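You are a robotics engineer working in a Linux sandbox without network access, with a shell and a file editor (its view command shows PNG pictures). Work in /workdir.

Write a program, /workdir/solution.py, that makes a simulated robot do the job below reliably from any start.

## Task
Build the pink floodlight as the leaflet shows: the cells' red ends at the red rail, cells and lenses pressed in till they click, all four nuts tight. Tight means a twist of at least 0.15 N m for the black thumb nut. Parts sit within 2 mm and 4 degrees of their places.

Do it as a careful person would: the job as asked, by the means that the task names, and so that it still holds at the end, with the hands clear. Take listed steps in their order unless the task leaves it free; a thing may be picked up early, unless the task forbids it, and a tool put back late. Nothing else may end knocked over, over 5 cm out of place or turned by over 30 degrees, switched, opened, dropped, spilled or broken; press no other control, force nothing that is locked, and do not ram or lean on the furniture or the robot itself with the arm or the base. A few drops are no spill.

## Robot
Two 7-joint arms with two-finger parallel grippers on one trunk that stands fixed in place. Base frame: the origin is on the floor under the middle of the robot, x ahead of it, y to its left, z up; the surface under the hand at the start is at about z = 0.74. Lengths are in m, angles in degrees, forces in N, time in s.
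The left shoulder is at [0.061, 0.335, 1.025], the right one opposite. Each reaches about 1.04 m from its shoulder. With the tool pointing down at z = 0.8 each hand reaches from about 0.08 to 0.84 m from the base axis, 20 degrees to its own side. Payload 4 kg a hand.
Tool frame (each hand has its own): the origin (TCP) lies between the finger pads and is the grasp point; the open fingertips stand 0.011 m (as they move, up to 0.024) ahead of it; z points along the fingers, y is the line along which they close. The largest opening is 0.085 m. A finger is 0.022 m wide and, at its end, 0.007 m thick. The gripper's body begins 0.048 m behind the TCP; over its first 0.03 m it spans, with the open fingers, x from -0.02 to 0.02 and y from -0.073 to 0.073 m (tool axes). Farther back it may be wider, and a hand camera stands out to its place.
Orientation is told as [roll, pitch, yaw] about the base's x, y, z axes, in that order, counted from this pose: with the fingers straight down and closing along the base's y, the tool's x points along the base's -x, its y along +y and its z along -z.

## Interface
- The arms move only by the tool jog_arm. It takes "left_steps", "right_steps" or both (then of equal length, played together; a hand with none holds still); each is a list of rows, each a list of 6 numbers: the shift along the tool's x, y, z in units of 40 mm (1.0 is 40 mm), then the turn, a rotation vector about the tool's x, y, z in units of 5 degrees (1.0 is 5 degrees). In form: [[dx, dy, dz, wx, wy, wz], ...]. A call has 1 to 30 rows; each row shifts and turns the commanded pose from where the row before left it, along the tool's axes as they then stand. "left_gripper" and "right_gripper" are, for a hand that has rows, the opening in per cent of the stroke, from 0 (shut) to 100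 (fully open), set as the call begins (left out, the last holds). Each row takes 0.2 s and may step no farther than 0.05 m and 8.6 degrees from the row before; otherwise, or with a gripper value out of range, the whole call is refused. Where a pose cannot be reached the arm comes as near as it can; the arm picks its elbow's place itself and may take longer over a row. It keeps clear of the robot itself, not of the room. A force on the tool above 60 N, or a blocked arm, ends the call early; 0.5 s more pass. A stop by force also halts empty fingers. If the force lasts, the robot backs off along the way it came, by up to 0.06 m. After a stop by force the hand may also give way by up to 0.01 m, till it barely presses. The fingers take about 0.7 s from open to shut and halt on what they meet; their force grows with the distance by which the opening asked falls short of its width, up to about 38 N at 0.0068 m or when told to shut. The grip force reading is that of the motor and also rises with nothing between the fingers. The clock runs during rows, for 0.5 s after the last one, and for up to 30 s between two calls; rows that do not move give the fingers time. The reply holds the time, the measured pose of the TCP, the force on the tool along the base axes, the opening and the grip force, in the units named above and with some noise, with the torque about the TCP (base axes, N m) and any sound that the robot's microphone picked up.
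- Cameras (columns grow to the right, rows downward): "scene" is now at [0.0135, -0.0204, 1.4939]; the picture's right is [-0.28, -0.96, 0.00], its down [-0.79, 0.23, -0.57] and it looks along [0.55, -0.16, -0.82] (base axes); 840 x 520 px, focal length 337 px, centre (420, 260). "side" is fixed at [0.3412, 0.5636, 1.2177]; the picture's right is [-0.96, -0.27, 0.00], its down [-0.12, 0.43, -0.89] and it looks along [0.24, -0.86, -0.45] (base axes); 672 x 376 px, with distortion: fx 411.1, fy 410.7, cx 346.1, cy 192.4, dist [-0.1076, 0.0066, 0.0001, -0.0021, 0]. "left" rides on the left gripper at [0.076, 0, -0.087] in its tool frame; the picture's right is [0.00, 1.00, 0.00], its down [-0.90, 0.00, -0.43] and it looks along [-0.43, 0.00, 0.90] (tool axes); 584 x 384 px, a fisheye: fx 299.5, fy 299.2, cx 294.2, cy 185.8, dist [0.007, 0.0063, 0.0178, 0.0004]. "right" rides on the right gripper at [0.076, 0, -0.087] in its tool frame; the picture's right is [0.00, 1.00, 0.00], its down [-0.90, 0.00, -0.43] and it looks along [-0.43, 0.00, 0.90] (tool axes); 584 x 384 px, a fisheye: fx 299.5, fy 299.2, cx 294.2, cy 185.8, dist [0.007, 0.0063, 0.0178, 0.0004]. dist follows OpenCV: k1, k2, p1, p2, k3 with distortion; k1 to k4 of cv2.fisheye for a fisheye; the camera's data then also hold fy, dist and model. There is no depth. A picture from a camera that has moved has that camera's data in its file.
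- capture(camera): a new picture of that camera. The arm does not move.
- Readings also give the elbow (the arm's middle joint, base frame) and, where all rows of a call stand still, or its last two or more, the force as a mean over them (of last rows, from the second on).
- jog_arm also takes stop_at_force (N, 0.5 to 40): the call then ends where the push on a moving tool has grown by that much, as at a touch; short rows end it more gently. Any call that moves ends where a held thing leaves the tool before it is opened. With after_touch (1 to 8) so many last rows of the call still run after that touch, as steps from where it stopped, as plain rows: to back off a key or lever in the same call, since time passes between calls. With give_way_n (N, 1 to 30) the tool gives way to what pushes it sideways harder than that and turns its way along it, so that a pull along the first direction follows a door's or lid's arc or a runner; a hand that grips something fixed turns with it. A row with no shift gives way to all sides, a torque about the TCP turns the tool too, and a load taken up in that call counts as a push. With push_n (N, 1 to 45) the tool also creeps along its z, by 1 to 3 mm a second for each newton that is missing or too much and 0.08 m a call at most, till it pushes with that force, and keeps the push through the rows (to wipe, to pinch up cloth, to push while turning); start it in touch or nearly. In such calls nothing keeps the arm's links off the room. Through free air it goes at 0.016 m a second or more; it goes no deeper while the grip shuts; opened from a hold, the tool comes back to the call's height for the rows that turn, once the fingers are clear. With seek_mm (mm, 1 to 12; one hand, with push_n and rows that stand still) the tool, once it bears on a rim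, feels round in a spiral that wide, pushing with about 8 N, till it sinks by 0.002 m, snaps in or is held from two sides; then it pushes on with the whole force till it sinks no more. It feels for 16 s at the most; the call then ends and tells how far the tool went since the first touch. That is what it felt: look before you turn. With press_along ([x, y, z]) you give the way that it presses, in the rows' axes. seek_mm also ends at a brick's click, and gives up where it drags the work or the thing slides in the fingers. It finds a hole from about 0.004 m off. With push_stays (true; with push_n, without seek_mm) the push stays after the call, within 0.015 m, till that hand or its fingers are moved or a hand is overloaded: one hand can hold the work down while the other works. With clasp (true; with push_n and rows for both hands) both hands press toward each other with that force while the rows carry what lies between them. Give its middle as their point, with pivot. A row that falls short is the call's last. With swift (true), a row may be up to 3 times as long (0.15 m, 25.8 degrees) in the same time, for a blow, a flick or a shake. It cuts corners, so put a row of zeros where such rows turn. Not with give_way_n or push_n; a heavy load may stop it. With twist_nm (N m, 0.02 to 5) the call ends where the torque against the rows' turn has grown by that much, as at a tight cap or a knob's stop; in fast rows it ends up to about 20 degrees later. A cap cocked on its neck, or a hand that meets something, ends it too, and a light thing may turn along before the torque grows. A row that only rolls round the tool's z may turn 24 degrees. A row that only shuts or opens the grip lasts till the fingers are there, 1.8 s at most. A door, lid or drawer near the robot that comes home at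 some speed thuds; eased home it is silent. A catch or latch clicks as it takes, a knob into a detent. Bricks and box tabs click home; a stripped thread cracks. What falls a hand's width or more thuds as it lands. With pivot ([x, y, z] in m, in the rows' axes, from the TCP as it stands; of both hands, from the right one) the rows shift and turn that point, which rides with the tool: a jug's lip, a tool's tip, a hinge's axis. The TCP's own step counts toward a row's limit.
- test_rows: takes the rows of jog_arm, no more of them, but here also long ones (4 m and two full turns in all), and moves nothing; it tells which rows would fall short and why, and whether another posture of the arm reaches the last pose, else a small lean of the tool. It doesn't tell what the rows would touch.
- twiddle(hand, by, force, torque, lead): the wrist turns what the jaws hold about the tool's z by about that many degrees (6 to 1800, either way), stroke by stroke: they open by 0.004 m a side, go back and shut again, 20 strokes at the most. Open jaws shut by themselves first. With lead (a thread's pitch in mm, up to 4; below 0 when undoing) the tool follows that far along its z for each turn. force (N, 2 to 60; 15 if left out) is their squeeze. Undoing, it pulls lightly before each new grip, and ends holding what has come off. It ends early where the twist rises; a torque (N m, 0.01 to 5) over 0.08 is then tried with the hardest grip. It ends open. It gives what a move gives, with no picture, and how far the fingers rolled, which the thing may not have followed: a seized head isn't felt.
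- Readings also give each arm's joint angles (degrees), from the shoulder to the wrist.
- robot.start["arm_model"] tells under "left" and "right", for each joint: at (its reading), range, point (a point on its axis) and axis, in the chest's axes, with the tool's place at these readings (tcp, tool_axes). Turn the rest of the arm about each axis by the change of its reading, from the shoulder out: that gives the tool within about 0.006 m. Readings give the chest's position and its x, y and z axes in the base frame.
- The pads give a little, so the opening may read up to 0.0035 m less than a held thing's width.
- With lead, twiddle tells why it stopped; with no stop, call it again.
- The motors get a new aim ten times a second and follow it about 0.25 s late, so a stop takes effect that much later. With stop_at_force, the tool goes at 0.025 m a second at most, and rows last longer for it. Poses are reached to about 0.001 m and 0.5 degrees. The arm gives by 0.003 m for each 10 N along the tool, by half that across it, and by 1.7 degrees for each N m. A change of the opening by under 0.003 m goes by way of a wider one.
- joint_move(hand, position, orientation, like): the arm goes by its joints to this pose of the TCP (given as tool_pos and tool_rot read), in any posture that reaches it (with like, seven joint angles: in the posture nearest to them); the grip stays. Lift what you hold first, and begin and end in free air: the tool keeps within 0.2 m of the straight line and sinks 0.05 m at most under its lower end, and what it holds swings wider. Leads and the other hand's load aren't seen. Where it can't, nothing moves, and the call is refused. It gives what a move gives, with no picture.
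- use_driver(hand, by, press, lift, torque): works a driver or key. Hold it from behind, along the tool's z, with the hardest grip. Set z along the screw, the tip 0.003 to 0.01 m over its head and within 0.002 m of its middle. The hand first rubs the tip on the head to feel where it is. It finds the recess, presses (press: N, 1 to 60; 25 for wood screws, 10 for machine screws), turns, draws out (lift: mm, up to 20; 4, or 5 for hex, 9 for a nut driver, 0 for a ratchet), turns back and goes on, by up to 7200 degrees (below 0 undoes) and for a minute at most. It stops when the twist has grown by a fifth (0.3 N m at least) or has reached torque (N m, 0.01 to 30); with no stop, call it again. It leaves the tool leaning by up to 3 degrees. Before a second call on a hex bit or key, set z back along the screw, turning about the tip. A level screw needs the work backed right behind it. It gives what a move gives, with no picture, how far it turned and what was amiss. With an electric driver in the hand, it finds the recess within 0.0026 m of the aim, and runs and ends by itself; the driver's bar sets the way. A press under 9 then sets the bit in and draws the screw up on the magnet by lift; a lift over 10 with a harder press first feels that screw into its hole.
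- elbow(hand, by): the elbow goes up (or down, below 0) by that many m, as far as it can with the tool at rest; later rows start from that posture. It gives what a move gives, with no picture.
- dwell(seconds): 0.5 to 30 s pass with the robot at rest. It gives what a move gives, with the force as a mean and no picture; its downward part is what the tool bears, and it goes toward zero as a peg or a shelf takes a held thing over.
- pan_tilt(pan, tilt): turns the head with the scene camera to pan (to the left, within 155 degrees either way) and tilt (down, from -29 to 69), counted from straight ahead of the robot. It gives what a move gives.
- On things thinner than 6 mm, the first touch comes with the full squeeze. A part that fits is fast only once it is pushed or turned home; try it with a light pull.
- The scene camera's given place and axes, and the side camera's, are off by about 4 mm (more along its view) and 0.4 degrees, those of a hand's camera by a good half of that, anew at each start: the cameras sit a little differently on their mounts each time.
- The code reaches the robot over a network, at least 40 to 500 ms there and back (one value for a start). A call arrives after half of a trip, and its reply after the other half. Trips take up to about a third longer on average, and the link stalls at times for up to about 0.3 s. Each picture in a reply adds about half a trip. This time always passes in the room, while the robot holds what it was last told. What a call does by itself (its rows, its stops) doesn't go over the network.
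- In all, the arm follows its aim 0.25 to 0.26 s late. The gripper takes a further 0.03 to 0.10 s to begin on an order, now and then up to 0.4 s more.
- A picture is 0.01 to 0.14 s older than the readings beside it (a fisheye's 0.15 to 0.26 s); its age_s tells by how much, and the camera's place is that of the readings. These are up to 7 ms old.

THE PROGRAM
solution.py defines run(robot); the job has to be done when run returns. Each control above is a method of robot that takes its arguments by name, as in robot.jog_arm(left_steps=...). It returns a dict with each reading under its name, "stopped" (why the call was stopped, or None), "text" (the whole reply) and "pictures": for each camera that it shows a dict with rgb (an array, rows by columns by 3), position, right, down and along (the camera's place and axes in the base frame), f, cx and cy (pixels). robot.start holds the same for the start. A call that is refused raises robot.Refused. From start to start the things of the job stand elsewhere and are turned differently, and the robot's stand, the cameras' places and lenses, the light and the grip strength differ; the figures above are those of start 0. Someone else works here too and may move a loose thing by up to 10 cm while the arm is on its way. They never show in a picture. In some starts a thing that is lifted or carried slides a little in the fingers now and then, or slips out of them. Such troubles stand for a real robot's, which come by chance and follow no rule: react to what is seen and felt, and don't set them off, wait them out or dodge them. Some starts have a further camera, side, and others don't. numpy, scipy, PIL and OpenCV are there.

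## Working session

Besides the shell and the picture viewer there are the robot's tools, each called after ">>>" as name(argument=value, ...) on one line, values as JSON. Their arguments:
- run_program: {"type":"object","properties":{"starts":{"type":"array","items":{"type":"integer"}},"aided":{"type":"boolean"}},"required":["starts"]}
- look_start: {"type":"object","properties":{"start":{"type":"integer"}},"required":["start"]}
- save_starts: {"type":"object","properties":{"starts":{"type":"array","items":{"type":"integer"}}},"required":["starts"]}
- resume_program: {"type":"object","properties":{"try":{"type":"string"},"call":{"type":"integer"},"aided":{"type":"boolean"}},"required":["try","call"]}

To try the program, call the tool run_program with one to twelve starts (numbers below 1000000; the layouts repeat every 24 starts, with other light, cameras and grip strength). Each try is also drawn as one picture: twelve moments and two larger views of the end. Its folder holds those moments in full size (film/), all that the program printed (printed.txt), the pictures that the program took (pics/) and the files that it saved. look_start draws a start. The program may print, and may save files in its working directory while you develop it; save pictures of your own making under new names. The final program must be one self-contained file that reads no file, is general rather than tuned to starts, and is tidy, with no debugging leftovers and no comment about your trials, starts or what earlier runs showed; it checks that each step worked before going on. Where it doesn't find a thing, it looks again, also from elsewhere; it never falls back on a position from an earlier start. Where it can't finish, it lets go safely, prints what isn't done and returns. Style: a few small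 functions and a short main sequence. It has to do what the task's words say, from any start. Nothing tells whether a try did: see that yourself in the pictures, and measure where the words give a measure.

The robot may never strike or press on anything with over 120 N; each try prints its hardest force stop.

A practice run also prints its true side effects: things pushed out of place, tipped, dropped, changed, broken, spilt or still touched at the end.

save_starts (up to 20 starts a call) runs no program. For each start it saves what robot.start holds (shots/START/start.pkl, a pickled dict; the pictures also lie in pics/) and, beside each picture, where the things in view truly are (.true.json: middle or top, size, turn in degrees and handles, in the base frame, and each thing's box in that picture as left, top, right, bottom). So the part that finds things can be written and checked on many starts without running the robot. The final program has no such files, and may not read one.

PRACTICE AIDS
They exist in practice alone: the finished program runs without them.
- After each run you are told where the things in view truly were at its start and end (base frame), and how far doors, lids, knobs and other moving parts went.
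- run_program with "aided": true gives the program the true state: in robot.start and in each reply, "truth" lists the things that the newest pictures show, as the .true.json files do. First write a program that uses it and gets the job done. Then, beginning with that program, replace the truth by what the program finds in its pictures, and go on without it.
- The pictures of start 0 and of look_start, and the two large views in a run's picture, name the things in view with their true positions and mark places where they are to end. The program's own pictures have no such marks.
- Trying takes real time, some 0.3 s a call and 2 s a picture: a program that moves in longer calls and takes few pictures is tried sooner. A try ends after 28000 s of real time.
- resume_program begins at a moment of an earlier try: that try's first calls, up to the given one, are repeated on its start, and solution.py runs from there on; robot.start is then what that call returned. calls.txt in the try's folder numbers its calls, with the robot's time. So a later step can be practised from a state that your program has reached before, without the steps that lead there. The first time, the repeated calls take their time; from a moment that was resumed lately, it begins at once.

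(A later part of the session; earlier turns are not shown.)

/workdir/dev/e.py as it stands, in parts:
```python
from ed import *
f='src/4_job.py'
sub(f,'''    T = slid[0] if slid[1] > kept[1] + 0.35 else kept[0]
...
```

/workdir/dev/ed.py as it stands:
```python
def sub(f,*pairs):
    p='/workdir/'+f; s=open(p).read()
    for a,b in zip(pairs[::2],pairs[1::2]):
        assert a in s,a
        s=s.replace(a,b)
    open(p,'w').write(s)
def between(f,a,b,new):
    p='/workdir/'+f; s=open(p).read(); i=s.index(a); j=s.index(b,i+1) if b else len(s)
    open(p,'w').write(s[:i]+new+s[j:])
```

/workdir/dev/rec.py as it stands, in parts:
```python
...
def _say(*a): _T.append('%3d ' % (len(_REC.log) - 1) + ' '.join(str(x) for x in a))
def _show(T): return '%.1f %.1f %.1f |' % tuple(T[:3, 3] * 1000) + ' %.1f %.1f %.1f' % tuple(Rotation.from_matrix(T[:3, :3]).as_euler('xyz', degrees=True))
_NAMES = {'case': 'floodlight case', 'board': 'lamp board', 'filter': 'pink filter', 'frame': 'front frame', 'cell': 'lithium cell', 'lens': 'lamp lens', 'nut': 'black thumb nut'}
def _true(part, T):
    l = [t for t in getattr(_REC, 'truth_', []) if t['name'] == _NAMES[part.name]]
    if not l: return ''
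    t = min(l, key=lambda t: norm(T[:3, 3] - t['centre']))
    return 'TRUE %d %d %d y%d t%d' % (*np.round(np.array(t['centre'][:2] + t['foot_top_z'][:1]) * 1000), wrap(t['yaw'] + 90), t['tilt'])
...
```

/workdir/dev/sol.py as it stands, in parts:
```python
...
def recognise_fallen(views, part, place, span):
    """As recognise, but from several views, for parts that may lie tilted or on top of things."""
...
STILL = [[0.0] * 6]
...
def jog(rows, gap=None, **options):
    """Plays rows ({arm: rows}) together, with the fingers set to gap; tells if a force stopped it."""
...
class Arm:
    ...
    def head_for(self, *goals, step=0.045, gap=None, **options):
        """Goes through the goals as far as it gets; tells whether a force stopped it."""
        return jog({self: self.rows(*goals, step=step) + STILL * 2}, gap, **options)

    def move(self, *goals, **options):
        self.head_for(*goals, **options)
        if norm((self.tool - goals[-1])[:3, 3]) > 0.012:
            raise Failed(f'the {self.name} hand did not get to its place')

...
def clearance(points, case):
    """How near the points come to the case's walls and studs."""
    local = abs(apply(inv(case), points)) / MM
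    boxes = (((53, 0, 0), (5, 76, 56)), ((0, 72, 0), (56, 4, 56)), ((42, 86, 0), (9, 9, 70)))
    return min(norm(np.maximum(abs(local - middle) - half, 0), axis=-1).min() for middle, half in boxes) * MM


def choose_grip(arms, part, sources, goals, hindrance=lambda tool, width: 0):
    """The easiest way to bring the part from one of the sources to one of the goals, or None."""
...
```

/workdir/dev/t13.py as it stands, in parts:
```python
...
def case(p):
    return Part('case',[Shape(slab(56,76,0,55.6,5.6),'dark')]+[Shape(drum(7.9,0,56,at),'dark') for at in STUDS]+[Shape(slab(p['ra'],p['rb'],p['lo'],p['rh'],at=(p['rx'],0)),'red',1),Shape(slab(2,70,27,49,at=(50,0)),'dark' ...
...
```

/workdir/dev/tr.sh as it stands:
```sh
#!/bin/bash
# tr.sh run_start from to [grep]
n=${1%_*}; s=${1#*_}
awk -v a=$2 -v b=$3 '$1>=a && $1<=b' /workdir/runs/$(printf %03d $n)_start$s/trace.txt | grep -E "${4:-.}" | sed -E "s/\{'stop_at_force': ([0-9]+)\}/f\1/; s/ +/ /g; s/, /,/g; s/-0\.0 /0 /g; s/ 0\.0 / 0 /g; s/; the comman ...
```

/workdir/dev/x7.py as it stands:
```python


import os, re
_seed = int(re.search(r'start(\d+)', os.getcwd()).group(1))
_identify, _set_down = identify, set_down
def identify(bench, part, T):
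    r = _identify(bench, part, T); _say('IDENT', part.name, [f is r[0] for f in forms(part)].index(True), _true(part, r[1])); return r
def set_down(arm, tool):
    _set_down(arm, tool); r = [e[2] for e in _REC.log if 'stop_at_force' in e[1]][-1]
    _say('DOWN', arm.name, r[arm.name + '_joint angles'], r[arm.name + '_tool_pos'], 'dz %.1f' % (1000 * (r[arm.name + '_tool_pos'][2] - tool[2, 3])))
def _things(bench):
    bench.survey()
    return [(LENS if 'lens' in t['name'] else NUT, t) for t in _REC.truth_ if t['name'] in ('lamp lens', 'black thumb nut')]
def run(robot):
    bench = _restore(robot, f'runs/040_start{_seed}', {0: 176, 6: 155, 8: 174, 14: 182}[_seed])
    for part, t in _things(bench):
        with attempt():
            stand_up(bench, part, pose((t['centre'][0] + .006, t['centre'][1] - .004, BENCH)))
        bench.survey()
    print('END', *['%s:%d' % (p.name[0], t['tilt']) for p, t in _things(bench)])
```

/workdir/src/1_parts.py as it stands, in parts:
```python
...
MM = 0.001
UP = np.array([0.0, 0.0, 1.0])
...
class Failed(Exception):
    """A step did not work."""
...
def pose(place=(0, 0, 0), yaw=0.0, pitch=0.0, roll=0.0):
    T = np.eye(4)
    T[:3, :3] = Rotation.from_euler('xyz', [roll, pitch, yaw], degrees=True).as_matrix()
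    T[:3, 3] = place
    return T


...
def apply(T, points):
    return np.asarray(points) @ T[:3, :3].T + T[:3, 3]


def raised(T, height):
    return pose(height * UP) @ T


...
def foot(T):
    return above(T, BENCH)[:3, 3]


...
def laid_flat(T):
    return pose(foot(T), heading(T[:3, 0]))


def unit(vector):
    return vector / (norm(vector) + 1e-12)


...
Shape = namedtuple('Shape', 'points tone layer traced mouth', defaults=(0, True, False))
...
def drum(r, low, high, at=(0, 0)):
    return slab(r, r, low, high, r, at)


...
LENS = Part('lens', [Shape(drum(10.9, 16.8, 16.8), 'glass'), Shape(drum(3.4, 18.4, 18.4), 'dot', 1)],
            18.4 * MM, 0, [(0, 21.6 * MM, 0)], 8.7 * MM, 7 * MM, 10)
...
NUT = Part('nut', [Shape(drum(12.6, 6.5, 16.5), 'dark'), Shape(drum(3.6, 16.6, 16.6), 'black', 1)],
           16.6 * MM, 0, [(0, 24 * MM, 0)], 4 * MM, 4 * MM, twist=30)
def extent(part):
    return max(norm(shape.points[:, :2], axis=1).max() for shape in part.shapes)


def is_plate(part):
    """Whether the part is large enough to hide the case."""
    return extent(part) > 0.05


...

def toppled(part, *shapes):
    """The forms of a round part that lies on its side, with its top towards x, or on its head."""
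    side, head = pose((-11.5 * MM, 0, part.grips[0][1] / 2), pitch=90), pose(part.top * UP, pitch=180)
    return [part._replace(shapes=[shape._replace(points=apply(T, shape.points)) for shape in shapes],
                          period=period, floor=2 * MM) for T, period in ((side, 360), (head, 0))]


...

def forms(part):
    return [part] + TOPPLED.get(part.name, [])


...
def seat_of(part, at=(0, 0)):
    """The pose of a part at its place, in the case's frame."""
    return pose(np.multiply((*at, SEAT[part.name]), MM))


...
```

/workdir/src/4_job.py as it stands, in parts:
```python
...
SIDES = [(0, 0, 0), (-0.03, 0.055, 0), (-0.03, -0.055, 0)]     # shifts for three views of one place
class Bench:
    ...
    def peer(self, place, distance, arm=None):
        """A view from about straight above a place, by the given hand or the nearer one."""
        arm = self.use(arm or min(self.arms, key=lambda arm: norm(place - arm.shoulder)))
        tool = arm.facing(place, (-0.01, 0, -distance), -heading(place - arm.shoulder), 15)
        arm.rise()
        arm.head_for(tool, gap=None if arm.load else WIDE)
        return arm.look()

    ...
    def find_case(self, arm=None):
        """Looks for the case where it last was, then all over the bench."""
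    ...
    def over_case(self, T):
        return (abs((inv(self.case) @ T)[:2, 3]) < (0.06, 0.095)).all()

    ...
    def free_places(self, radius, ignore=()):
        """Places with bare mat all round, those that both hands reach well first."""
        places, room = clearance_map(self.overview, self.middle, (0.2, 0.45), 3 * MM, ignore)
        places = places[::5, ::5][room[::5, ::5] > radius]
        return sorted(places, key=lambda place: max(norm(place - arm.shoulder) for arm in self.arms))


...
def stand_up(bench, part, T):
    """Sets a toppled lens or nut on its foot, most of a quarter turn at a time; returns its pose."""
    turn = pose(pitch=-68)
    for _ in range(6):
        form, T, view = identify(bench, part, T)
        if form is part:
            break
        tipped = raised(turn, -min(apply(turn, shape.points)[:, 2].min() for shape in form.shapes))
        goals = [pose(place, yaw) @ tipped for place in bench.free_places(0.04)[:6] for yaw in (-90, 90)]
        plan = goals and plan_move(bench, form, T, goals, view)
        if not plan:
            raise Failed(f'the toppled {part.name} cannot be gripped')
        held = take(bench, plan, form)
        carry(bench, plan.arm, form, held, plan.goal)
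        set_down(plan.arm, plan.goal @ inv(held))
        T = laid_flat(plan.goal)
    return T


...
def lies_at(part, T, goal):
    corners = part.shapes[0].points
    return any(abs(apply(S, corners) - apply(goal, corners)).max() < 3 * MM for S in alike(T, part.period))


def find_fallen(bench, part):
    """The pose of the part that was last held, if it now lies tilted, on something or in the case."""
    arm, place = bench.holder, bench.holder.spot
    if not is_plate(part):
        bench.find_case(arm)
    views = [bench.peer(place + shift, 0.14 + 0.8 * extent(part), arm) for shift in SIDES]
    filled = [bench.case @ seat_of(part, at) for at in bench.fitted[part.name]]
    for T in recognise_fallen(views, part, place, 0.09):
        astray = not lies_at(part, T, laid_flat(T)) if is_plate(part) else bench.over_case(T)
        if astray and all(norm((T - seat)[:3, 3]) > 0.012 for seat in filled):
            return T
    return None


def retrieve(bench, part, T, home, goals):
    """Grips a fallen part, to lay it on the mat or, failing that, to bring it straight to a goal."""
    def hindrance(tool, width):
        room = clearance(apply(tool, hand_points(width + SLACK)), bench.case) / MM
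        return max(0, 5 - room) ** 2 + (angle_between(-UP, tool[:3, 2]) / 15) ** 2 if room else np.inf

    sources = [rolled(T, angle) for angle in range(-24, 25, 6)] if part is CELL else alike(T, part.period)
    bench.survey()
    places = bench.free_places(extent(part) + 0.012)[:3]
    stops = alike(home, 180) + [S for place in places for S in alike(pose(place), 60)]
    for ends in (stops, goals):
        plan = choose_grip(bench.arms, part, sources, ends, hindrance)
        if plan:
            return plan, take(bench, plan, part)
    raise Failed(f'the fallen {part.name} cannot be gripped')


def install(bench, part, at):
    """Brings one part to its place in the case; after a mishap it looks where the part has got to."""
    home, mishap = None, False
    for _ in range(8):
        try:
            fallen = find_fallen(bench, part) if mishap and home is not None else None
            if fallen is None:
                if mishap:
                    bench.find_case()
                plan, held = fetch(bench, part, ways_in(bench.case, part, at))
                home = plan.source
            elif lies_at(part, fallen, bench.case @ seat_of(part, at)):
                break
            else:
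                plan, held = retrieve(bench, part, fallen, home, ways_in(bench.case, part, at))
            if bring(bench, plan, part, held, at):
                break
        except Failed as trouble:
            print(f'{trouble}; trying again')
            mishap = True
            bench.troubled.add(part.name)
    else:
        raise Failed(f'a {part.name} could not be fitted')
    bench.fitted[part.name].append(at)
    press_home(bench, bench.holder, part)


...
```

```bash
cd /workdir; dev/tr.sh 41_0 0 999 'IDENT|TAKE|DOWN|PRINT|reach' | cut -c1-150
```

```text
 9 IDENT lens 1 TRUE 492 -170 738 y-49 t90
 14 TAKE lens right cost 6.3 gap 0.0217 real 30
 20 DOWN right [-22.9,71.1,-56.0,80.0,12.1,39.7,79.6] [0.6234,-0.0788,0.8025] dz 32.6
 28 IDENT lens 1 TRUE 621 -83 739 y-62 t90
 36 TAKE lens left cost 0.1 gap 0.0215 real 80
 42 DOWN left [37.5,48.5,-5.9,88.5,7.5,40.2,-16.9] [0.4723,-0.0277,0.7668] dz 0.2
 56 IDENT lens 1 TRUE 471 -27 738 y-30 t90
 64 TAKE lens left cost 7.3 gap 0.0217 real 153
 70 DOWN left [13.5,68.9,-45.6,84.6,12.9,12.0,52.8] [0.4886,-0.2157,0.7689] dz -0.8
 80 IDENT lens 0 TRUE 489 -223 740 y-13 t0
 92 IDENT lens 1 TRUE 520 -106 736 y-173 t90
100 TAKE lens left cost 6.5 gap 0.0218 real 241
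106 DOWN left [5.0,68.2,-48.7,92.8,21.3,9.9,49.3] [0.4881,-0.1557,0.7689] dz -0.6
116 IDENT lens 0 TRUE 488 -163 740 y-149 t0
128 IDENT lens 1 TRUE 420 -178 738 y-20 t90
136 TAKE lens left cost 10.2 gap 0.0212 real 321
142 DOWN left [21.9,55.9,-35.1,83.5,36.9,52.4,51.7] [0.4729,-0.0283,0.7657] dz -0.3
156 IDENT lens 1 TRUE 472 -31 738 y-120 t90
161 TAKE lens right cost 6.0 gap 0.0215 real 374
167 DOWN right [-23.7,72.7,-58.9,79.8,17.3,40.5,75.9] [0.623,-0.0789,0.8009] dz 31.1
175 IDENT lens 0 TRUE 620 -60 740 y-93 t0
187 IDENT lens 2 TRUE 506 -61 740 y37 t180
195 TAKE lens left cost 5.9 gap 0.0215 real 438
201 DOWN left [5.8,73.5,-50.9,75.8,16.9,22.9,57.7] [0.5632,-0.1707,0.769] dz 0.7
211 IDENT lens 1 TRUE 565 -177 736 y91 t90
216 TAKE lens right cost 6.9 gap 0.0217 real 478
222 DOWN right [-36.3,68.7,-54.0,105.9,12.8,24.9,84.9] [0.5029,-0.1418,0.7681] dz -1.2
230 IDENT lens 0 TRUE 503 -135 740 y-55 t0
242 IDENT lens 1 TRUE 553 -61 738 y127 t90
247 TAKE lens right cost 6.2 gap 0.0215 real 542
253 DOWN right [-29.7,69.4,-55.9,108.5,22.2,18.3,70.4] [0.4885,-0.0809,0.7685] dz -1.1
261 IDENT lens 0 TRUE 489 -75 740 y102 t0
273 IDENT lens 1 TRUE 545 -110 736 y-144 t90
281 TAKE lens left cost 6.1 gap 0.0216 real 615
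287 DOWN left [5.0,74.4,-53.1,75.5,21.2,23.9,54.9] [0.563,-0.171,0.7714] dz -0.6
297 IDENT lens 0 TRUE 563 -176 740 y-126 t0
309 IDENT nut 1 TRUE 518 -286 735 y-48 t90
314 TAKE nut right cost 6.5 gap 0.0232 real 682
320 DOWN right [-25.9,71.1,-54.1,93.2,12.7,28.8,80.2] [0.5635,-0.0806,0.7687] dz -0.1
328 IDENT nut 0 TRUE 564 -76 740 y-68 t0
340 IDENT nut 2 TRUE 549 -342 740 y123 t180
345 TAKE nut right cost 6.1 gap 0.0243 real 750
351 DOWN right [-28.9,65.8,-45.2,86.7,-5.6,40.4,99.0] [0.5932,-0.1572,0.7897] dz 19.1
359 IDENT nut 2 TRUE 581 -127 740 y176 t180
367 TAKE nut left cost 6.2 gap 0.0236 real 800
373 DOWN left [20.2,71.6,-46.5,75.3,20.4,15.8,43.4] [0.4882,-0.2757,0.771] dz -0.9
383 IDENT nut 1 TRUE 490 -287 735 y-94 t90
388 TAKE nut right cost 6.3 gap 0.0234 real 851
395 DOWN right [-31.4,68.7,-51.6,86.8,4.8,39.8,91.1] [0.5937,-0.1555,0.7895] dz 20.8
403 IDENT nut 0 TRUE 594 -161 733 y101 t62
415 IDENT nut 1 TRUE 623 -355 735 y102 t90
420 TAKE nut right cost 7.8 gap 0.0233 real 916
426 DOWN right [-38.6,67.4,-42.2,85.5,-5.6,47.4,108.8] [0.5785,-0.2616,0.7679] dz 0.2
434 IDENT nut 0 TRUE 578 -255 740 y-157 t0
439 PRINT END l:0 l:0 l:0 l:0 l:0 l:0 n:0 n:62 n:0
```

```bash
cd /workdir/dev && python - <<'E'
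from ed import *
between('src/1_parts.py','def toppled(part, *shapes):','def forms(part):','''def tipped(shapes, pitch, pivot=(0, 0, 0)):
    """The pose in which the shapes, tipped about a point, just touch the ground below it."""
    T = pose(pitch=pitch) @ inv(pose(pivot))
    return raised(T, -min(apply(T, shape.points)[:, 2].min() for shape in shapes))


def toppled(part, pitches, *shapes):
    """The forms in which a round part comes to rest when its top has fallen towards x."""
    def form(pitch):
        T = tipped(shapes, pitch, 11.5 * MM * UP)
        return part._replace(shapes=[shape._replace(points=apply(T, shape.points)) for shape in shapes],
                             period=0 if pitch == 180 else 360, floor=2 * MM)

    return [form(pitch) for pitch in pitches]


TOPPLED = {'lens': toppled(LENS, (90, 180), Shape(drum(10.5, 12.5, 17.2), 'glass'),
                           Shape(np.vstack([drum(9.4, 0, 0), drum(10.9, 3, 12.5)]), 'white', 1)),
           'nut': toppled(NUT, (62, 90, 180), Shape(drum(12.6, 6.3, 16.5), 'dark'),
                          Shape(drum(8.3, 0, 6.3), 'dark'))}


''')
sub('src/4_job.py','''    turn = pose(pitch=-68)
''','','''        tipped = raised(turn, -min(apply(turn, shape.points)[:, 2].min() for shape in form.shapes))
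        goals = [pose(place, yaw) @ tipped for place in bench.free_places(0.04)[:6] for yaw in (-90, 90)]
''','''        places = [place for place in bench.free_places(0.04) if clearance(place, bench.case) > 0.09]
        goals = [pose(place, yaw) @ tipped(form.shapes, -68) for place in places[:6] for yaw in (-90, 90)]
''')
between('src/4_job.py','def find_fallen(bench, part):','def retrieve(','''def find_fallen(bench, part):
    """The form and pose of the part last held, if it now lies tilted, on something or in the case."""
    arm, place = bench.holder, bench.holder.spot
    if not is_plate(part):
        bench.find_case(arm)
    views = [bench.peer(place + shift, 0.14 + 0.8 * extent(part), arm) for shift in SIDES]
    filled = [bench.case @ seat_of(part, at) for at in bench.fitted[part.name]]
    for form in forms(part):
        for T in recognise_fallen(views, form, place, 0.09):
            astray = not lies_at(part, T, laid_flat(T)) if is_plate(part) else bench.over_case(T)
            if astray and all(norm((T - seat)[:3, 3]) > 0.012 for seat in filled):
                return form, T
    return None, None


''')
sub('src/4_job.py','''            fallen = find_fallen(bench, part) if mishap and home is not None else None
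''','''            form, fallen = find_fallen(bench, part) if mishap and home is not None else (None, None)
''','''            elif lies_at(part, fallen, bench.case @ seat_of(part, at)):
                break
            else:
''','''            elif form is not part:
                plan, held = retrieve(bench, form, fallen, home)
            elif lies_at(part, fallen, bench.case @ seat_of(part, at)):
                break
            else:
''','def retrieve(bench, part, T, home, goals):','def retrieve(bench, part, T, home, goals=()):',
'''        plan = choose_grip(bench.arms, part, sources, ends, hindrance)
''','''        plan = ends and choose_grip(bench.arms, part, sources, ends, hindrance)
''')
E
cat > x8.py <<'E'


# dev: drop some lenses and nuts on their way
import os, re
_seed = int(re.search(r'start(\d+)', os.getcwd()).group(1)); _rng = np.random.default_rng(_seed + 100)
_todo = {(n, int(i)) for n, k, c in (('lens', 6, 3), ('nut', 4, 3)) for i in _rng.choice(k, c, replace=False)}
STEPS = STEPS[1:]
_carry, _identify, _set_down, _find_fallen = carry, identify, set_down, find_fallen
def identify(bench, part, T):
    r = _identify(bench, part, T); _say('IDENT', part.name, [f is r[0] for f in forms(part)].index(True), _show(r[1]), _true(part, r[1])); return r
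def find_fallen(bench, part):
    r = _find_fallen(bench, part)
    _say('FALLEN', part.name, *(([f is r[0] for f in forms(part)].index(True), _show(r[1]), _true(part, r[1])) if r[0] else ()), [(t['centre'], t['tilt']) for t in _REC.truth_ if t['name'] == _NAMES[part.name] and t['tilt'] > 5]); return r
def set_down(arm, tool):
    _set_down(arm, tool); r = [e[2] for e in _REC.log if 'stop_at_force' in e[1]][-1]
    _say('DOWN', arm.name, r[arm.name + '_joint angles'][3:], r[arm.name + '_tool_pos'], 'dz %.1f' % (1000 * (r[arm.name + '_tool_pos'][2] - tool[2, 3])))
def carry(bench, arm, part, held, goal):
    key = (part.name, len(bench.fitted[part.name]))
    if key not in _todo or not bench.over_case(goal): return _carry(bench, arm, part, held, goal)
    _todo.remove(key); way = unit(foot(goal) - foot(arm.tool)); over = _rng.random() < .35
    if over: _carry(bench, arm, part, held, pose(-_rng.uniform(.01, .04) * way) @ goal)
    else: arm.move(raised(arm.aim, .03) @ pose(pitch=_rng.uniform(-25, 25)))
    _say('DROP', part.name, over, *foot(arm.tool @ held).round(4))
    arm.load = 0; arm.head_for(pose(way * .015) @ arm.aim, step=.006, gap=arm.gap + .006); jog({arm: STILL * 3})
    raise Failed('dropped %s %s' % (part.name, over))
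def fasten(bench): pass
E
cd .. && dev/mk.sh dev/x8.py dev/rec.py && python dev/lint.py
```

```text
unused ['_restore']
```

>>> run_program(starts=[2,4,7,10,12,17], aided=true)

```text
start 2: the program ran to its end; ended at 542 s after 334 calls; force stops 0; side effects: none; picture: runs/042_start2/film.png
truly, at the start (base frame, m): floodlight case middle [0.721, -0.022, 0.775], turned -80.0 degrees; lamp board middle [0.571, -0.35, 0.748], turned -24.0 degrees; pink filter middle [0.753, -0.27, 0.746], turned -43.0 degrees; front frame middle [0.747, 0.214, 0.751], turned -83.0 degrees; lithium cell middle [0.523, 0.3, 0.749], turned -20.0 degrees; lithium cell middle [0.619, 0.234, 0.759], turned 90.0 degrees; lithium cell middle [0.619, 0.192, 0.759], turned -90.0 degrees; lamp lens middle [0.553, 0.134, 0.749], turned -37.0 degrees; lamp lens middle [0.531, 0.081, 0.749], turned -89.0 degrees; lamp lens middle [0.483, -0.111, 0.749], turned -153.0 degrees; lamp lens middle [0.535, 0.008, 0.749], turned 111.0 degrees; lamp lens middle [0.58, 0.06, 0.749], turned -39.0 degrees; lamp lens middle [0.635, -0.098, 0.749], turned -97.0 degrees; black thumb nut middle [0.529, -0.064, 0.748], turned -90.0 degrees; black thumb nut middle [0.521, -0.175, 0.748], turned -116.0 degrees; black thumb nut middle [0.587, -0.064, 0.748], turned -90.0 degrees
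truly, at the end (base frame, m): floodlight case middle [0.721, -0.021, 0.775], turned -79.0 degrees; lamp board middle [0.721, -0.021, 0.776], turned -80.0 degrees; pink filter middle [0.753, -0.27, 0.746], turned -43.0 degrees; front frame middle [0.747, 0.214, 0.751], turned -83.0 degrees; lithium cell middle [0.523, 0.3, 0.749], turned -20.0 degrees; lithium cell middle [0.619, 0.234, 0.759], turned 90.0 degrees; lithium cell middle [0.619, 0.192, 0.759], turned -90.0 degrees; lamp lens middle [0.752, -0.056, 0.779], turned 37.0 degrees; lamp lens middle [0.738, 0.022, 0.779], turned -44.0 degrees; lamp lens middle [0.676, 0.027, 0.784], turned -164.0 degrees; lamp lens middle [0.589, 0.038, 0.749], turned 158.0 degrees; lamp lens middle [0.58, 0.061, 0.749], turned -39.0 degrees; lamp lens middle [0.745, -0.017, 0.779], turned -101.0 degrees; black thumb nut middle [0.529, -0.064, 0.748], turned -90.0 degrees; black thumb nut middle [0.521, -0.175, 0.748], turned -116.0 degrees; black thumb nut middle [0.587, -0.064, 0.748], turned -90.0 degrees
76 dropped lens False; trying again
146 dropped lens False; trying again
249 dropped lens True; trying again
260 the fallen lens cannot be gripped; trying again
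271 the fallen lens cannot be gripped; trying again
282 the fallen lens cannot be gripped; trying again
293 the fallen lens cannot be gripped; trying again
304 the fallen lens cannot be gripped; trying again
315 the fallen lens cannot be gripped; trying again
326 the fallen lens cannot be gripped; trying again
326 Stopped: a lens could not be fitted
330 Not done: 3 x lens to fit, 1 x filter to fit, 1 x frame to fit, 4 x nut to fit, 4 x nut to tighten
real 799 cpu 52

start 4: the program ran to its end; ended at 2389 s after 1664 calls; force stops 0; side effects: wf nut on the floor; picture: runs/042_start4/film.png
truly, at the start (base frame, m): floodlight case middle [0.754, 0.019, 0.775], turned -90.0 degrees; lamp board middle [0.616, -0.322, 0.748], turned 116.0 degrees; pink filter middle [0.794, -0.206, 0.746], turned -90.0 degrees; front frame middle [0.781, 0.237, 0.751], turned -84.0 degrees; lithium cell middle [0.562, 0.338, 0.749], turned -126.0 degrees; lithium cell middle [0.543, 0.244, 0.749], turned -176.0 degrees; lithium cell middle [0.656, 0.272, 0.759], turned -70.0 degrees; lamp lens middle [0.521, 0.187, 0.749], turned 126.0 degrees; lamp lens middle [0.56, 0.154, 0.749], turned 144.0 degrees; lamp lens middle [0.586, -0.13, 0.749], turned -58.0 degrees; lamp lens middle [0.632, 0.184, 0.749], turned -90.0 degrees; lamp lens middle [0.667, 0.137, 0.749], turned -151.0 degrees; lamp lens middle [0.628, -0.014, 0.749], turned -66.0 degrees; black thumb nut middle [0.554, -0.053, 0.748], turned -33.0 degrees; black thumb nut middle [0.665, -0.107, 0.748], turned 145.0 degrees; black thumb nut middle [0.578, 0.083, 0.748], turned -52.0 degrees
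truly, at the end (base frame, m): floodlight case middle [0.756, 0.015, 0.775], turned -91.0 degrees; lamp board middle [0.755, 0.016, 0.776], turned 90.0 degrees; pink filter middle [0.755, 0.016, 0.796], turned -90.0 degrees; front frame middle [0.756, 0.016, 0.807], turned -91.0 degrees; lithium cell middle [0.562, 0.338, 0.749], turned -126.0 degrees; lithium cell middle [0.543, 0.244, 0.749], turned -176.0 degrees; lithium cell middle [0.656, 0.272, 0.759], turned -70.0 degrees; lamp lens middle [0.779, 0.015, 0.779], turned 124.0 degrees; lamp lens middle [0.731, 0.016, 0.779], turned 161.0 degrees; lamp lens middle [0.731, -0.024, 0.779], turned 155.0 degrees; lamp lens middle [0.779, -0.025, 0.779], turned -136.0 degrees; lamp lens middle [0.78, 0.055, 0.779], turned -136.0 degrees; lamp lens middle [0.732, 0.056, 0.779], turned -49.0 degrees; black thumb nut middle [0.797, -0.071, 0.815], turned -27.0 degrees; black thumb nut middle [0.799, 0.101, 0.815], turned 112.0 degrees; black thumb nut middle [0.713, -0.07, 0.815], turned -27.0 degrees
47 the board is no longer where it was; trying again
136 dropped lens False; trying again
240 dropped lens False; trying again
412 dropped lens False; trying again
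589 dropped nut False; trying again
696 dropped nut False; trying again
864 dropped nut False; trying again
986 no nut was found within reach; trying again
1101 no nut was found within reach; trying again
1220 no nut was found within reach; trying again
1323 no nut was found within reach; trying again
1446 no nut was found within reach; trying again
1549 no nut was found within reach; trying again
1656 no nut was found within reach; trying again
1656 Stopped: a nut could not be fitted
1660 Not done: 1 x nut to fit, 4 x nut to tighten
real 3637 cpu 133

start 7: the program ran to its end; ended at 2301 s after 1808 calls; force stops 0; side effects: none; picture: runs/042_start7/film.png
truly, at the start (base frame, m): floodlight case middle [0.683, -0.052, 0.775], turned -90.0 degrees; lamp board middle [0.546, -0.37, 0.748], turned 24.0 degrees; pink filter middle [0.723, -0.277, 0.746], turned -90.0 degrees; front frame middle [0.727, 0.168, 0.751], turned -85.0 degrees; lithium cell middle [0.566, 0.283, 0.755], turned -159.0 degrees; lithium cell middle [0.483, 0.233, 0.749], turned 43.0 degrees; lithium cell middle [0.579, 0.16, 0.759], turned -83.0 degrees; lamp lens middle [0.5, 0.081, 0.749], turned -158.0 degrees; lamp lens middle [0.448, 0.054, 0.749], turned -45.0 degrees; lamp lens middle [0.47, 0.014, 0.749], turned 10.0 degrees; lamp lens middle [0.586, 0.043, 0.749], turned 110.0 degrees; lamp lens middle [0.526, -0.009, 0.749], turned -92.0 degrees; lamp lens middle [0.606, -0.089, 0.749], turned -99.0 degrees; black thumb nut middle [0.488, -0.046, 0.748], turned -45.0 degrees; black thumb nut middle [0.471, -0.186, 0.748], turned 134.0 degrees; black thumb nut middle [0.608, -0.195, 0.748], turned -94.0 degrees
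truly, at the end (base frame, m): floodlight case middle [0.683, -0.05, 0.775], turned -90.0 degrees; lamp board middle [0.683, -0.05, 0.776], turned 90.0 degrees; pink filter middle [0.723, -0.277, 0.746], turned -90.0 degrees; front frame middle [0.727, 0.168, 0.751], turned -85.0 degrees; lithium cell middle [0.566, 0.283, 0.755], turned -159.0 degrees; lithium cell middle [0.483, 0.233, 0.749], turned 43.0 degrees; lithium cell middle [0.579, 0.16, 0.759], turned -83.0 degrees; lamp lens middle [0.659, -0.01, 0.779], turned -172.0 degrees; lamp lens middle [0.707, -0.05, 0.779], turned -41.0 degrees; lamp lens middle [0.707, -0.01, 0.779], turned -40.0 degrees; lamp lens middle [0.659, -0.05, 0.779], turned -98.0 degrees; lamp lens middle [0.707, -0.09, 0.779], turned -132.0 degrees; lamp lens middle [0.165, -0.03, 0.055], turned 157.0 degrees; black thumb nut middle [0.488, -0.046, 0.748], turned -45.0 degrees; black thumb nut middle [0.471, -0.186, 0.748], turned 134.0 degrees; black thumb nut middle [0.609, -0.186, 0.748], turned -122.0 degrees
51 a part slipped out of the right hand; trying again
88 the board is no longer where it was; trying again
137 dropped lens True; trying again
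312 dropped lens False; trying again
503 dropped lens False; trying again
711 no lens was found within reach; trying again
946 no lens was found within reach; trying again
1153 no lens was found within reach; trying again
1366 no lens was found within reach; trying again
1585 no lens was found within reach; trying again
1800 no lens was found within reach; trying again
1800 Stopped: a lens could not be fitted
1804 Not done: 1 x lens to fit, 1 x filter to fit, 1 x frame to fit, 4 x nut to fit, 4 x nut to tighten
real 4020 cpu 107

start 10: the program ran to its end; ended at 1704 s after 944 calls; force stops 0; side effects: none; picture: runs/042_start10/film.png
truly, at the start (base frame, m): floodlight case middle [0.719, -0.158, 0.775], turned -90.0 degrees; lamp board middle [0.588, -0.477, 0.748], turned -101.0 degrees; pink filter middle [0.759, -0.383, 0.746], turned -90.0 degrees; front frame middle [0.749, 0.079, 0.751], turned -72.0 degrees; lithium cell middle [0.622, 0.242, 0.749], turned -30.0 degrees; lithium cell middle [0.512, 0.052, 0.749], turned 77.0 degrees; lithium cell middle [0.625, 0.054, 0.759], turned -84.0 degrees; lamp lens middle [0.561, -0.061, 0.749], turned -135.0 degrees; lamp lens middle [0.519, -0.091, 0.749], turned -75.0 degrees; lamp lens middle [0.498, -0.161, 0.749], turned -85.0 degrees; lamp lens middle [0.58, -0.011, 0.749], turned 154.0 degrees; lamp lens middle [0.618, -0.063, 0.749], turned -160.0 degrees; lamp lens middle [0.595, -0.11, 0.749], turned -83.0 degrees; black thumb nut middle [0.517, -0.209, 0.748], turned 105.0 degrees; black thumb nut middle [0.549, -0.335, 0.748], turned -6.0 degrees; black thumb nut middle [0.6, -0.243, 0.748], turned -114.0 degrees
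truly, at the end (base frame, m): floodlight case middle [0.724, -0.158, 0.775], turned -91.0 degrees; lamp board middle [0.724, -0.158, 0.776], turned 89.0 degrees; pink filter middle [0.724, -0.158, 0.796], turned -91.0 degrees; front frame middle [0.724, -0.158, 0.807], turned -91.0 degrees; lithium cell middle [0.622, 0.242, 0.749], turned -30.0 degrees; lithium cell middle [0.512, 0.052, 0.749], turned 77.0 degrees; lithium cell middle [0.625, 0.054, 0.759], turned -84.0 degrees; lamp lens middle [0.701, -0.118, 0.779], turned -85.0 degrees; lamp lens middle [0.749, -0.119, 0.779], turned -105.0 degrees; lamp lens middle [0.7, -0.198, 0.779], turned 73.0 degrees; lamp lens middle [0.748, -0.159, 0.779], turned 116.0 degrees; lamp lens middle [0.748, -0.199, 0.779], turned -178.0 degrees; lamp lens middle [0.7, -0.158, 0.779], turned -106.0 degrees; black thumb nut middle [0.767, -0.073, 0.815], turned 120.0 degrees; black thumb nut middle [0.681, -0.243, 0.815], turned -146.0 degrees; black thumb nut middle [0.765, -0.245, 0.815], turned -132.0 degrees
128 dropped lens False; trying again
193 dropped lens False; trying again
304 dropped lens False; trying again
498 a part slipped out of the right hand; trying again
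593 dropped nut True; trying again
682 dropped nut False; trying again
847 dropped nut False; trying again
942 Not done: 4 x nut to tighten
real 2311 cpu 77

start 12: the program ran to its end; ended at 1284 s after 841 calls; force stops 0; side effects: none; picture: runs/042_start12/film.png
truly, at the start (base frame, m): floodlight case middle [0.754, -0.193, 0.775], turned -90.0 degrees; lamp board middle [0.644, -0.431, 0.748], turned -75.0 degrees; pink filter middle [0.795, -0.419, 0.746], turned -95.0 degrees; front frame middle [0.794, 0.032, 0.751], turned -90.0 degrees; lithium cell middle [0.57, 0.163, 0.749], turned -52.0 degrees; lithium cell middle [0.553, -0.003, 0.749], turned 55.0 degrees; lithium cell middle [0.67, -0.045, 0.749], turned 56.0 degrees; lamp lens middle [0.504, -0.098, 0.749], turned -94.0 degrees; lamp lens middle [0.56, -0.083, 0.749], turned -162.0 degrees; lamp lens middle [0.564, -0.175, 0.749], turned -81.0 degrees; lamp lens middle [0.622, -0.059, 0.749], turned 117.0 degrees; lamp lens middle [0.59, -0.124, 0.749], turned -80.0 degrees; lamp lens middle [0.658, -0.104, 0.749], turned -95.0 degrees; black thumb nut middle [0.539, -0.214, 0.748], turned -111.0 degrees; black thumb nut middle [0.554, -0.319, 0.748], turned 21.0 degrees; black thumb nut middle [0.603, -0.256, 0.748], turned -101.0 degrees
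truly, at the end (base frame, m): floodlight case middle [0.772, -0.27, 0.775], turned -81.0 degrees; lamp board middle [0.773, -0.271, 0.776], turned 99.0 degrees; pink filter middle [0.798, -0.425, 0.746], turned -95.0 degrees; front frame middle [0.794, 0.032, 0.751], turned -90.0 degrees; lithium cell middle [0.57, 0.163, 0.749], turned -52.0 degrees; lithium cell middle [0.553, -0.003, 0.749], turned 55.0 degrees; lithium cell middle [0.67, -0.045, 0.749], turned 57.0 degrees; lamp lens middle [0.528, -0.032, 0.749], turned -80.0 degrees; lamp lens middle [0.749, -0.275, 0.78], turned 169.0 degrees; lamp lens middle [0.803, -0.307, 0.779], turned -86.0 degrees; lamp lens middle [0.79, -0.228, 0.779], turned 133.0 degrees; lamp lens middle [0.797, -0.267, 0.779], turned -89.0 degrees; lamp lens middle [0.754, -0.253, 0.785], turned 129.0 degrees; black thumb nut middle [0.539, -0.214, 0.748], turned -111.0 degrees; black thumb nut middle [0.554, -0.319, 0.748], turned 21.0 degrees; black thumb nut middle [0.603, -0.256, 0.748], turned -101.0 degrees
51 a part slipped out of the right hand; trying again
94 a part slipped out of the right hand; trying again
116 dropped lens False; trying again
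146 the lens is no longer where it was; trying again
166 the fingers missed the lens; trying again
179 the lens is no longer where it was; trying again
332 the lens is no longer where it was; trying again
382 dropped lens True; trying again
501 the lens does not go into its place; trying again
584 the lens does not go into its place; trying again
667 the lens does not go into its place; trying again
750 the lens does not go into its place; trying again
833 the lens does not go into its place; trying again
833 Stopped: a lens could not be fitted
837 Not done: 2 x lens to fit, 1 x filter to fit, 1 x frame to fit, 4 x nut to fit, 1 x part to click in, 4 x nut to tighten
real 2186 cpu 101

start 17: the program ran to its end; ended at 1270 s after 946 calls; force stops 0; side effects: none; picture: runs/042_start17/film.png
truly, at the start (base frame, m): floodlight case middle [0.683, -0.052, 0.775], turned -90.0 degrees; lamp board middle [0.567, -0.318, 0.748], turned -84.0 degrees; pink filter middle [0.717, -0.294, 0.746], turned -86.0 degrees; front frame middle [0.723, 0.173, 0.751], turned -90.0 degrees; lithium cell middle [0.559, 0.296, 0.749], turned -161.0 degrees; lithium cell middle [0.486, 0.219, 0.749], turned 154.0 degrees; lithium cell middle [0.51, 0.117, 0.749], turned -168.0 degrees; lamp lens middle [0.449, 0.07, 0.749], turned -116.0 degrees; lamp lens middle [0.479, 0.032, 0.749], turned -87.0 degrees; lamp lens middle [0.463, -0.026, 0.749], turned 22.0 degrees; lamp lens middle [0.594, 0.063, 0.749], turned 48.0 degrees; lamp lens middle [0.513, -0.005, 0.749], turned -78.0 degrees; lamp lens middle [0.589, -0.139, 0.749], turned -94.0 degrees; black thumb nut middle [0.491, -0.072, 0.748], turned 61.0 degrees; black thumb nut middle [0.461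, -0.123, 0.748], turned -170.0 degrees; black thumb nut middle [0.53, -0.114, 0.748], turned -86.0 degrees
truly, at the end (base frame, m): floodlight case middle [0.677, -0.058, 0.775], turned -90.0 degrees; lamp board middle [0.676, -0.059, 0.776], turned 90.0 degrees; pink filter middle [0.717, -0.294, 0.746], turned -86.0 degrees; front frame middle [0.723, 0.173, 0.751], turned -90.0 degrees; lithium cell middle [0.559, 0.296, 0.749], turned -161.0 degrees; lithium cell middle [0.486, 0.219, 0.749], turned 154.0 degrees; lithium cell middle [0.51, 0.117, 0.749], turned -168.0 degrees; lamp lens middle [0.7, -0.059, 0.779], turned -113.0 degrees; lamp lens middle [0.7, -0.099, 0.779], turned -125.0 degrees; lamp lens middle [0.64, -0.078, 0.783], turned -134.0 degrees; lamp lens middle [0.509, 0.048, 0.749], turned 41.0 degrees; lamp lens middle [0.513, -0.005, 0.749], turned -78.0 degrees; lamp lens middle [0.7, -0.019, 0.779], turned -39.0 degrees; black thumb nut middle [0.491, -0.072, 0.748], turned 61.0 degrees; black thumb nut middle [0.461, -0.123, 0.748], turned -170.0 degrees; black thumb nut middle [0.53, -0.114, 0.748], turned -88.0 degrees
78 dropped lens True; trying again
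97 the fingers missed the lens; trying again
114 a finger met something beside the lens; trying again
186 dropped lens False; trying again
248 the lens is no longer where it was; trying again
357 the lens does not go into its place; trying again
440 the lens does not go into its place; trying again
523 the lens does not go into its place; trying again
606 the lens does not go into its place; trying again
689 the lens does not go into its place; trying again
772 the lens does not go into its place; trying again
855 the lens does not go into its place; trying again
938 the lens does not go into its place; trying again
938 Stopped: a lens could not be fitted
942 Not done: 3 x lens to fit, 1 x filter to fit, 1 x frame to fit, 4 x nut to fit, 4 x nut to tighten
real 2263 cpu 102
```

```bash
cd /workdir; for s in 4 7 10; do echo "== $s"; dev/tr.sh 42_$s 0 $([ $s = 7 ] && echo 560 || echo 900) 'IDENT|DOWN|DROP|FALLEN|reach' | awk '/IDENT/&&$4==0&&p{next} {p=(/IDENT/&&$4==0); print}' | sed -E 's/\| [-0-9. ]+TRUE/TRUE/' | cut -c1-110; done
```

```text
== 4
134 DROP lens False 0.6347 -0.012 0.74
145 FALLEN lens [([0.675,0.035,0.749],180)]
160 IDENT lens 0 632.0 183.7 740.0 TRUE 632 184 740 y0 t0
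238 DROP lens False 0.5888 -0.1322 0.74
249 FALLEN lens [([0.633,-0.146,0.749],180),([0.675,0.035,0.749],180)]
264 IDENT lens 2 674.4 35.3 740.0 TRUE 675 35 740 y81 t180
278 DOWN left [88.7,2.0,26.3,83.3] [0.5741,0.0122,0.7673] dz -1.6
292 IDENT lens 1 574.9 -0.3 740.0 TRUE 575 2 738 y89 t90
306 DOWN left [88.9,12.3,26.3,75.5] [0.5731,0.0117,0.7671] dz -1.9
320 IDENT lens 0 573.2 3.3 740.0 TRUE 573 3 740 y10 t0
354 IDENT lens 2 633.2 -146.4 740.0 TRUE 633 -146 740 y-117 t180
365 DOWN right [94.2,6.2,20.2,77.6] [0.5443,0.0106,0.7679] dz -0.1
377 IDENT lens 1 545.2 23.0 740.0 TRUE 545 20 736 y91 t90
388 DOWN right [94.0,19.4,21.6,66.3] [0.5434,0.0105,0.7685] dz -1.0
400 IDENT lens 0 542.4 18.5 740.0 TRUE 543 19 740 y146 t0
410 DROP lens False 0.5314 0.0136 0.74
421 FALLEN lens [([0.485,0.033,0.749],180)]
438 IDENT lens 2 484.2 33.1 740.0 TRUE 485 33 740 y171 t180
452 DOWN left [78.0,9.8,49.6,-11.6] [0.5302,0.0034,0.7668] dz 0.2
462 IDENT lens 2 528.8 -0.7 740.0 TRUE 529 -1 740 y-179 t180
473 DOWN right [94.0,12.8,20.9,71.9] [0.544,0.0104,0.7673] dz -1.4
485 IDENT lens 1 544.9 22.8 740.0 TRUE 545 20 739 y-90 t90
496 DOWN right [94.4,19.4,20.9,66.2] [0.5433,0.0112,0.7685] dz -1.0
508 IDENT lens 0 543.3 16.7 740.0 TRUE 543 17 740 y-85 t0
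587 DROP nut False 0.5825 0.0871 0.74
598 FALLEN nut [([0.611,0.111,0.752],90)]
613 IDENT nut 0 553.7 -53.4 740.0 TRUE 554 -53 740 y57 t0
694 DROP nut False 0.6343 -0.1753 0.74
705 FALLEN nut [([0.611,0.111,0.752],90)]
720 IDENT nut 2 614.2 111.9 740.0 TRUE 611 111 735 y5 t90
731 DOWN left [78.0,10.7,49.7,-12.2] [0.53,0.0039,0.7662] dz -0.3
741 IDENT nut 2 530.0 3.6 740.0 TRUE 527 5 735 y-31 t90
752 DOWN right [94.7,22.2,22.4,65.1] [0.5444,-0.005,0.768] dz 0.3
764 IDENT nut 0 544.1 0.3 740.0 TRUE 544 0 740 y67 t0
798 IDENT nut 2 672.0 -90.3 740.0 TRUE 713 -70 807 y63 t0
809 DOWN right [89.4,11.6,33.9,-14.8] [0.5265,0.002,0.7671] dz 0.2
821 IDENT nut 2 529.0 3.3 740.0 TRUE 713 -70 807 y63 t0
835 DOWN left [94.6,7.4,20.8,77.1] [0.5434,-0.0042,0.7691] dz 0.8
849 IDENT nut 0 543.3 -8.9 740.0 TRUE 713 -70 807 y63 t0
862 DROP nut False 0.5394 -0.0081 0.74
873 FALLEN nut []
886 IDENT nut 0 841.0 -310.6 740.0 TRUE 797 -71 807 y63 t0
== 7
 57 FALLEN board 0 593.0 -238.8 750.8 TRUE 592 -240 740 y155 t9 [([0.592,-0.24,0.759],9)]
 71 DOWN right [93.9,2.2,43.4,26.2] [0.5487,-0.3694,0.7738] dz 0.7
 77 FALLEN board []
 95 FALLEN board []
135 DROP lens True 0.6844 -0.0461 0.74
145 FALLEN lens 0 684.1 -46.1 785.0 TRUE 684 -46 785 y63 t0 []
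159 DOWN right [87.0,11.6,45.2,-2.3] [0.469,0.0133,0.7722] dz 0.3
167 FALLEN lens []
182 IDENT lens 0 469.2 13.3 740.0 TRUE 469 13 740 y86 t0
310 DROP lens False 0.5764 0.0416 0.74
321 FALLEN lens [([0.553,0.038,0.749],180)]
336 IDENT lens 2 553.4 38.3 740.0 TRUE 553 38 740 y163 t180
350 DOWN left [100.6,14.6,18.1,71.7] [0.5183,0.0167,0.7679] dz -1.5
364 IDENT lens 1 516.6 5.7 740.0 TRUE 517 8 736 y91 t90
378 DOWN left [100.6,19.8,18.3,67.3] [0.5188,0.0162,0.7686] dz -1.3
392 IDENT lens 0 518.9 8.8 740.0 TRUE 519 9 740 y34 t0
474 DOWN right [102.6,15.0,27.4,-23.2] [0.4554,-0.0087,0.7745] dz 0.0
489 IDENT lens 0 458.1 -6.9 740.0 TRUE 458 -7 740 y17 t0
501 DROP lens False 0.4509 -0.0093 0.74
512 FALLEN lens [([0.165,-0.03,0.055],180)]
525 IDENT lens 0 732.4 106.7 740.0 TRUE 707 -10 770 y50 t0
== 10
126 DROP lens False 0.5507 -0.0665 0.74
137 FALLEN lens [([0.516,-0.096,0.749],180)]
150 IDENT lens 0 618.1 -62.9 740.0 TRUE 618 -63 740 y-70 t0
191 DROP lens False 0.4866 -0.1641 0.74
202 FALLEN lens [([0.516,-0.096,0.749],180),([0.453,-0.178,0.749],180)]
215 IDENT lens 0 594.7 -110.0 740.0 TRUE 595 -110 740 y7 t0
246 IDENT lens 2 515.6 -95.3 740.0 TRUE 516 -96 740 y134 t180
257 DOWN right [100.0,15.6,19.8,72.5] [0.5234,-0.0292,0.7672] dz -1.5
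269 IDENT lens 1 524.7 -18.1 740.0 TRUE 525 -21 738 y-89 t90
280 DOWN right [100.1,20.8,20.4,68.1] [0.5238,-0.0318,0.7691] dz -0.5
292 IDENT lens 0 523.2 -27.7 739.9 TRUE 523 -28 740 y-9 t0
302 DROP lens False 0.5252 -0.0275 0.74
313 FALLEN lens [([0.509,-0.047,0.751],90),([0.453,-0.178,0.749],180)]
330 IDENT lens 1 506.9 -49.1 740.0 TRUE 509 -47 736 y51 t90
344 DOWN left [94.0,23.8,16.0,56.1] [0.5239,-0.0755,0.7678] dz -1.4
354 IDENT lens 0 523.7 -83.2 740.0 TRUE 524 -83 740 y33 t0
385 IDENT lens 2 452.4 -177.3 740.0 TRUE 453 -178 740 y36 t180
399 DOWN left [85.8,12.8,45.3,-16.5] [0.4931,0.0074,0.7661] dz 0.1
409 IDENT lens 2 493.1 7.5 740.0 TRUE 493 7 740 y59 t179
423 DOWN left [98.2,10.4,16.9,72.9] [0.5231,-0.0157,0.7672] dz -1.1
437 IDENT lens 1 523.5 -25.6 740.0 TRUE 524 -23 738 y-90 t90
451 DOWN left [98.1,13.2,17.2,70.2] [0.5239,-0.0149,0.7686] dz -1.0
465 IDENT lens 0 523.3 -21.8 740.0 TRUE 524 -22 740 y-166 t0
504 FALLEN filter []
591 DROP nut True 0.7571 -0.0823 0.74
601 FALLEN nut 1 734.6 -141.8 791.9 TRUE 763 -244 807 y-40 t0 []
615 DOWN right [110.9,-5.0,-4.8,20.3] [0.6348,-0.3018,0.7699] dz 1.6
623 FALLEN nut []
636 IDENT nut 0 517.2 -209.4 740.0 TRUE 517 -209 740 y-165 t0
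680 DROP nut False 0.5497 -0.3348 0.74
691 FALLEN nut [([0.559,-0.374,0.749],180)]
704 IDENT nut 3 559.5 -373.5 740.0 TRUE 559 -374 740 y118 t180
715 DOWN right [100.5,-1.4,18.8,87.5] [0.5231,-0.0304,0.7684] dz -2.2
727 IDENT nut 1 523.3 -23.6 740.0 TRUE 523 -26 733 y-40 t62
738 DOWN right [100.2,21.6,20.4,67.3] [0.523,-0.0311,0.768] dz 1.7
750 IDENT nut 0 522.7 -18.4 740.0 TRUE 523 -18 740 y-24 t0
784 IDENT nut 1 648.6 -299.4 740.0 TRUE 680 -244 807 y-55 t0
795 DOWN right [80.7,5.3,48.0,-10.8] [0.5088,0.0068,0.7659] dz 0.2
807 IDENT nut 1 506.7 5.4 740.0 TRUE 766 -72 807 y-149 t0
821 DOWN left [97.9,9.2,17.1,73.8] [0.5241,-0.0155,0.7678] dz 1.2
835 IDENT nut 0 523.8 -26.9 740.0 TRUE 766 -72 807 y-149 t0
845 DROP nut False 0.5224 -0.0286 0.74
856 FALLEN nut []
873 IDENT nut 3 520.9 -55.3 740.0 TRUE 766 -72 807 y-149 t0
884 DOWN right [93.9,16.2,24.6,72.7] [0.554,-0.0311,0.7686] dz -2.7
896 IDENT nut 2 553.6 -17.1 740.0 TRUE 766 -72 807 y-149 t0
```

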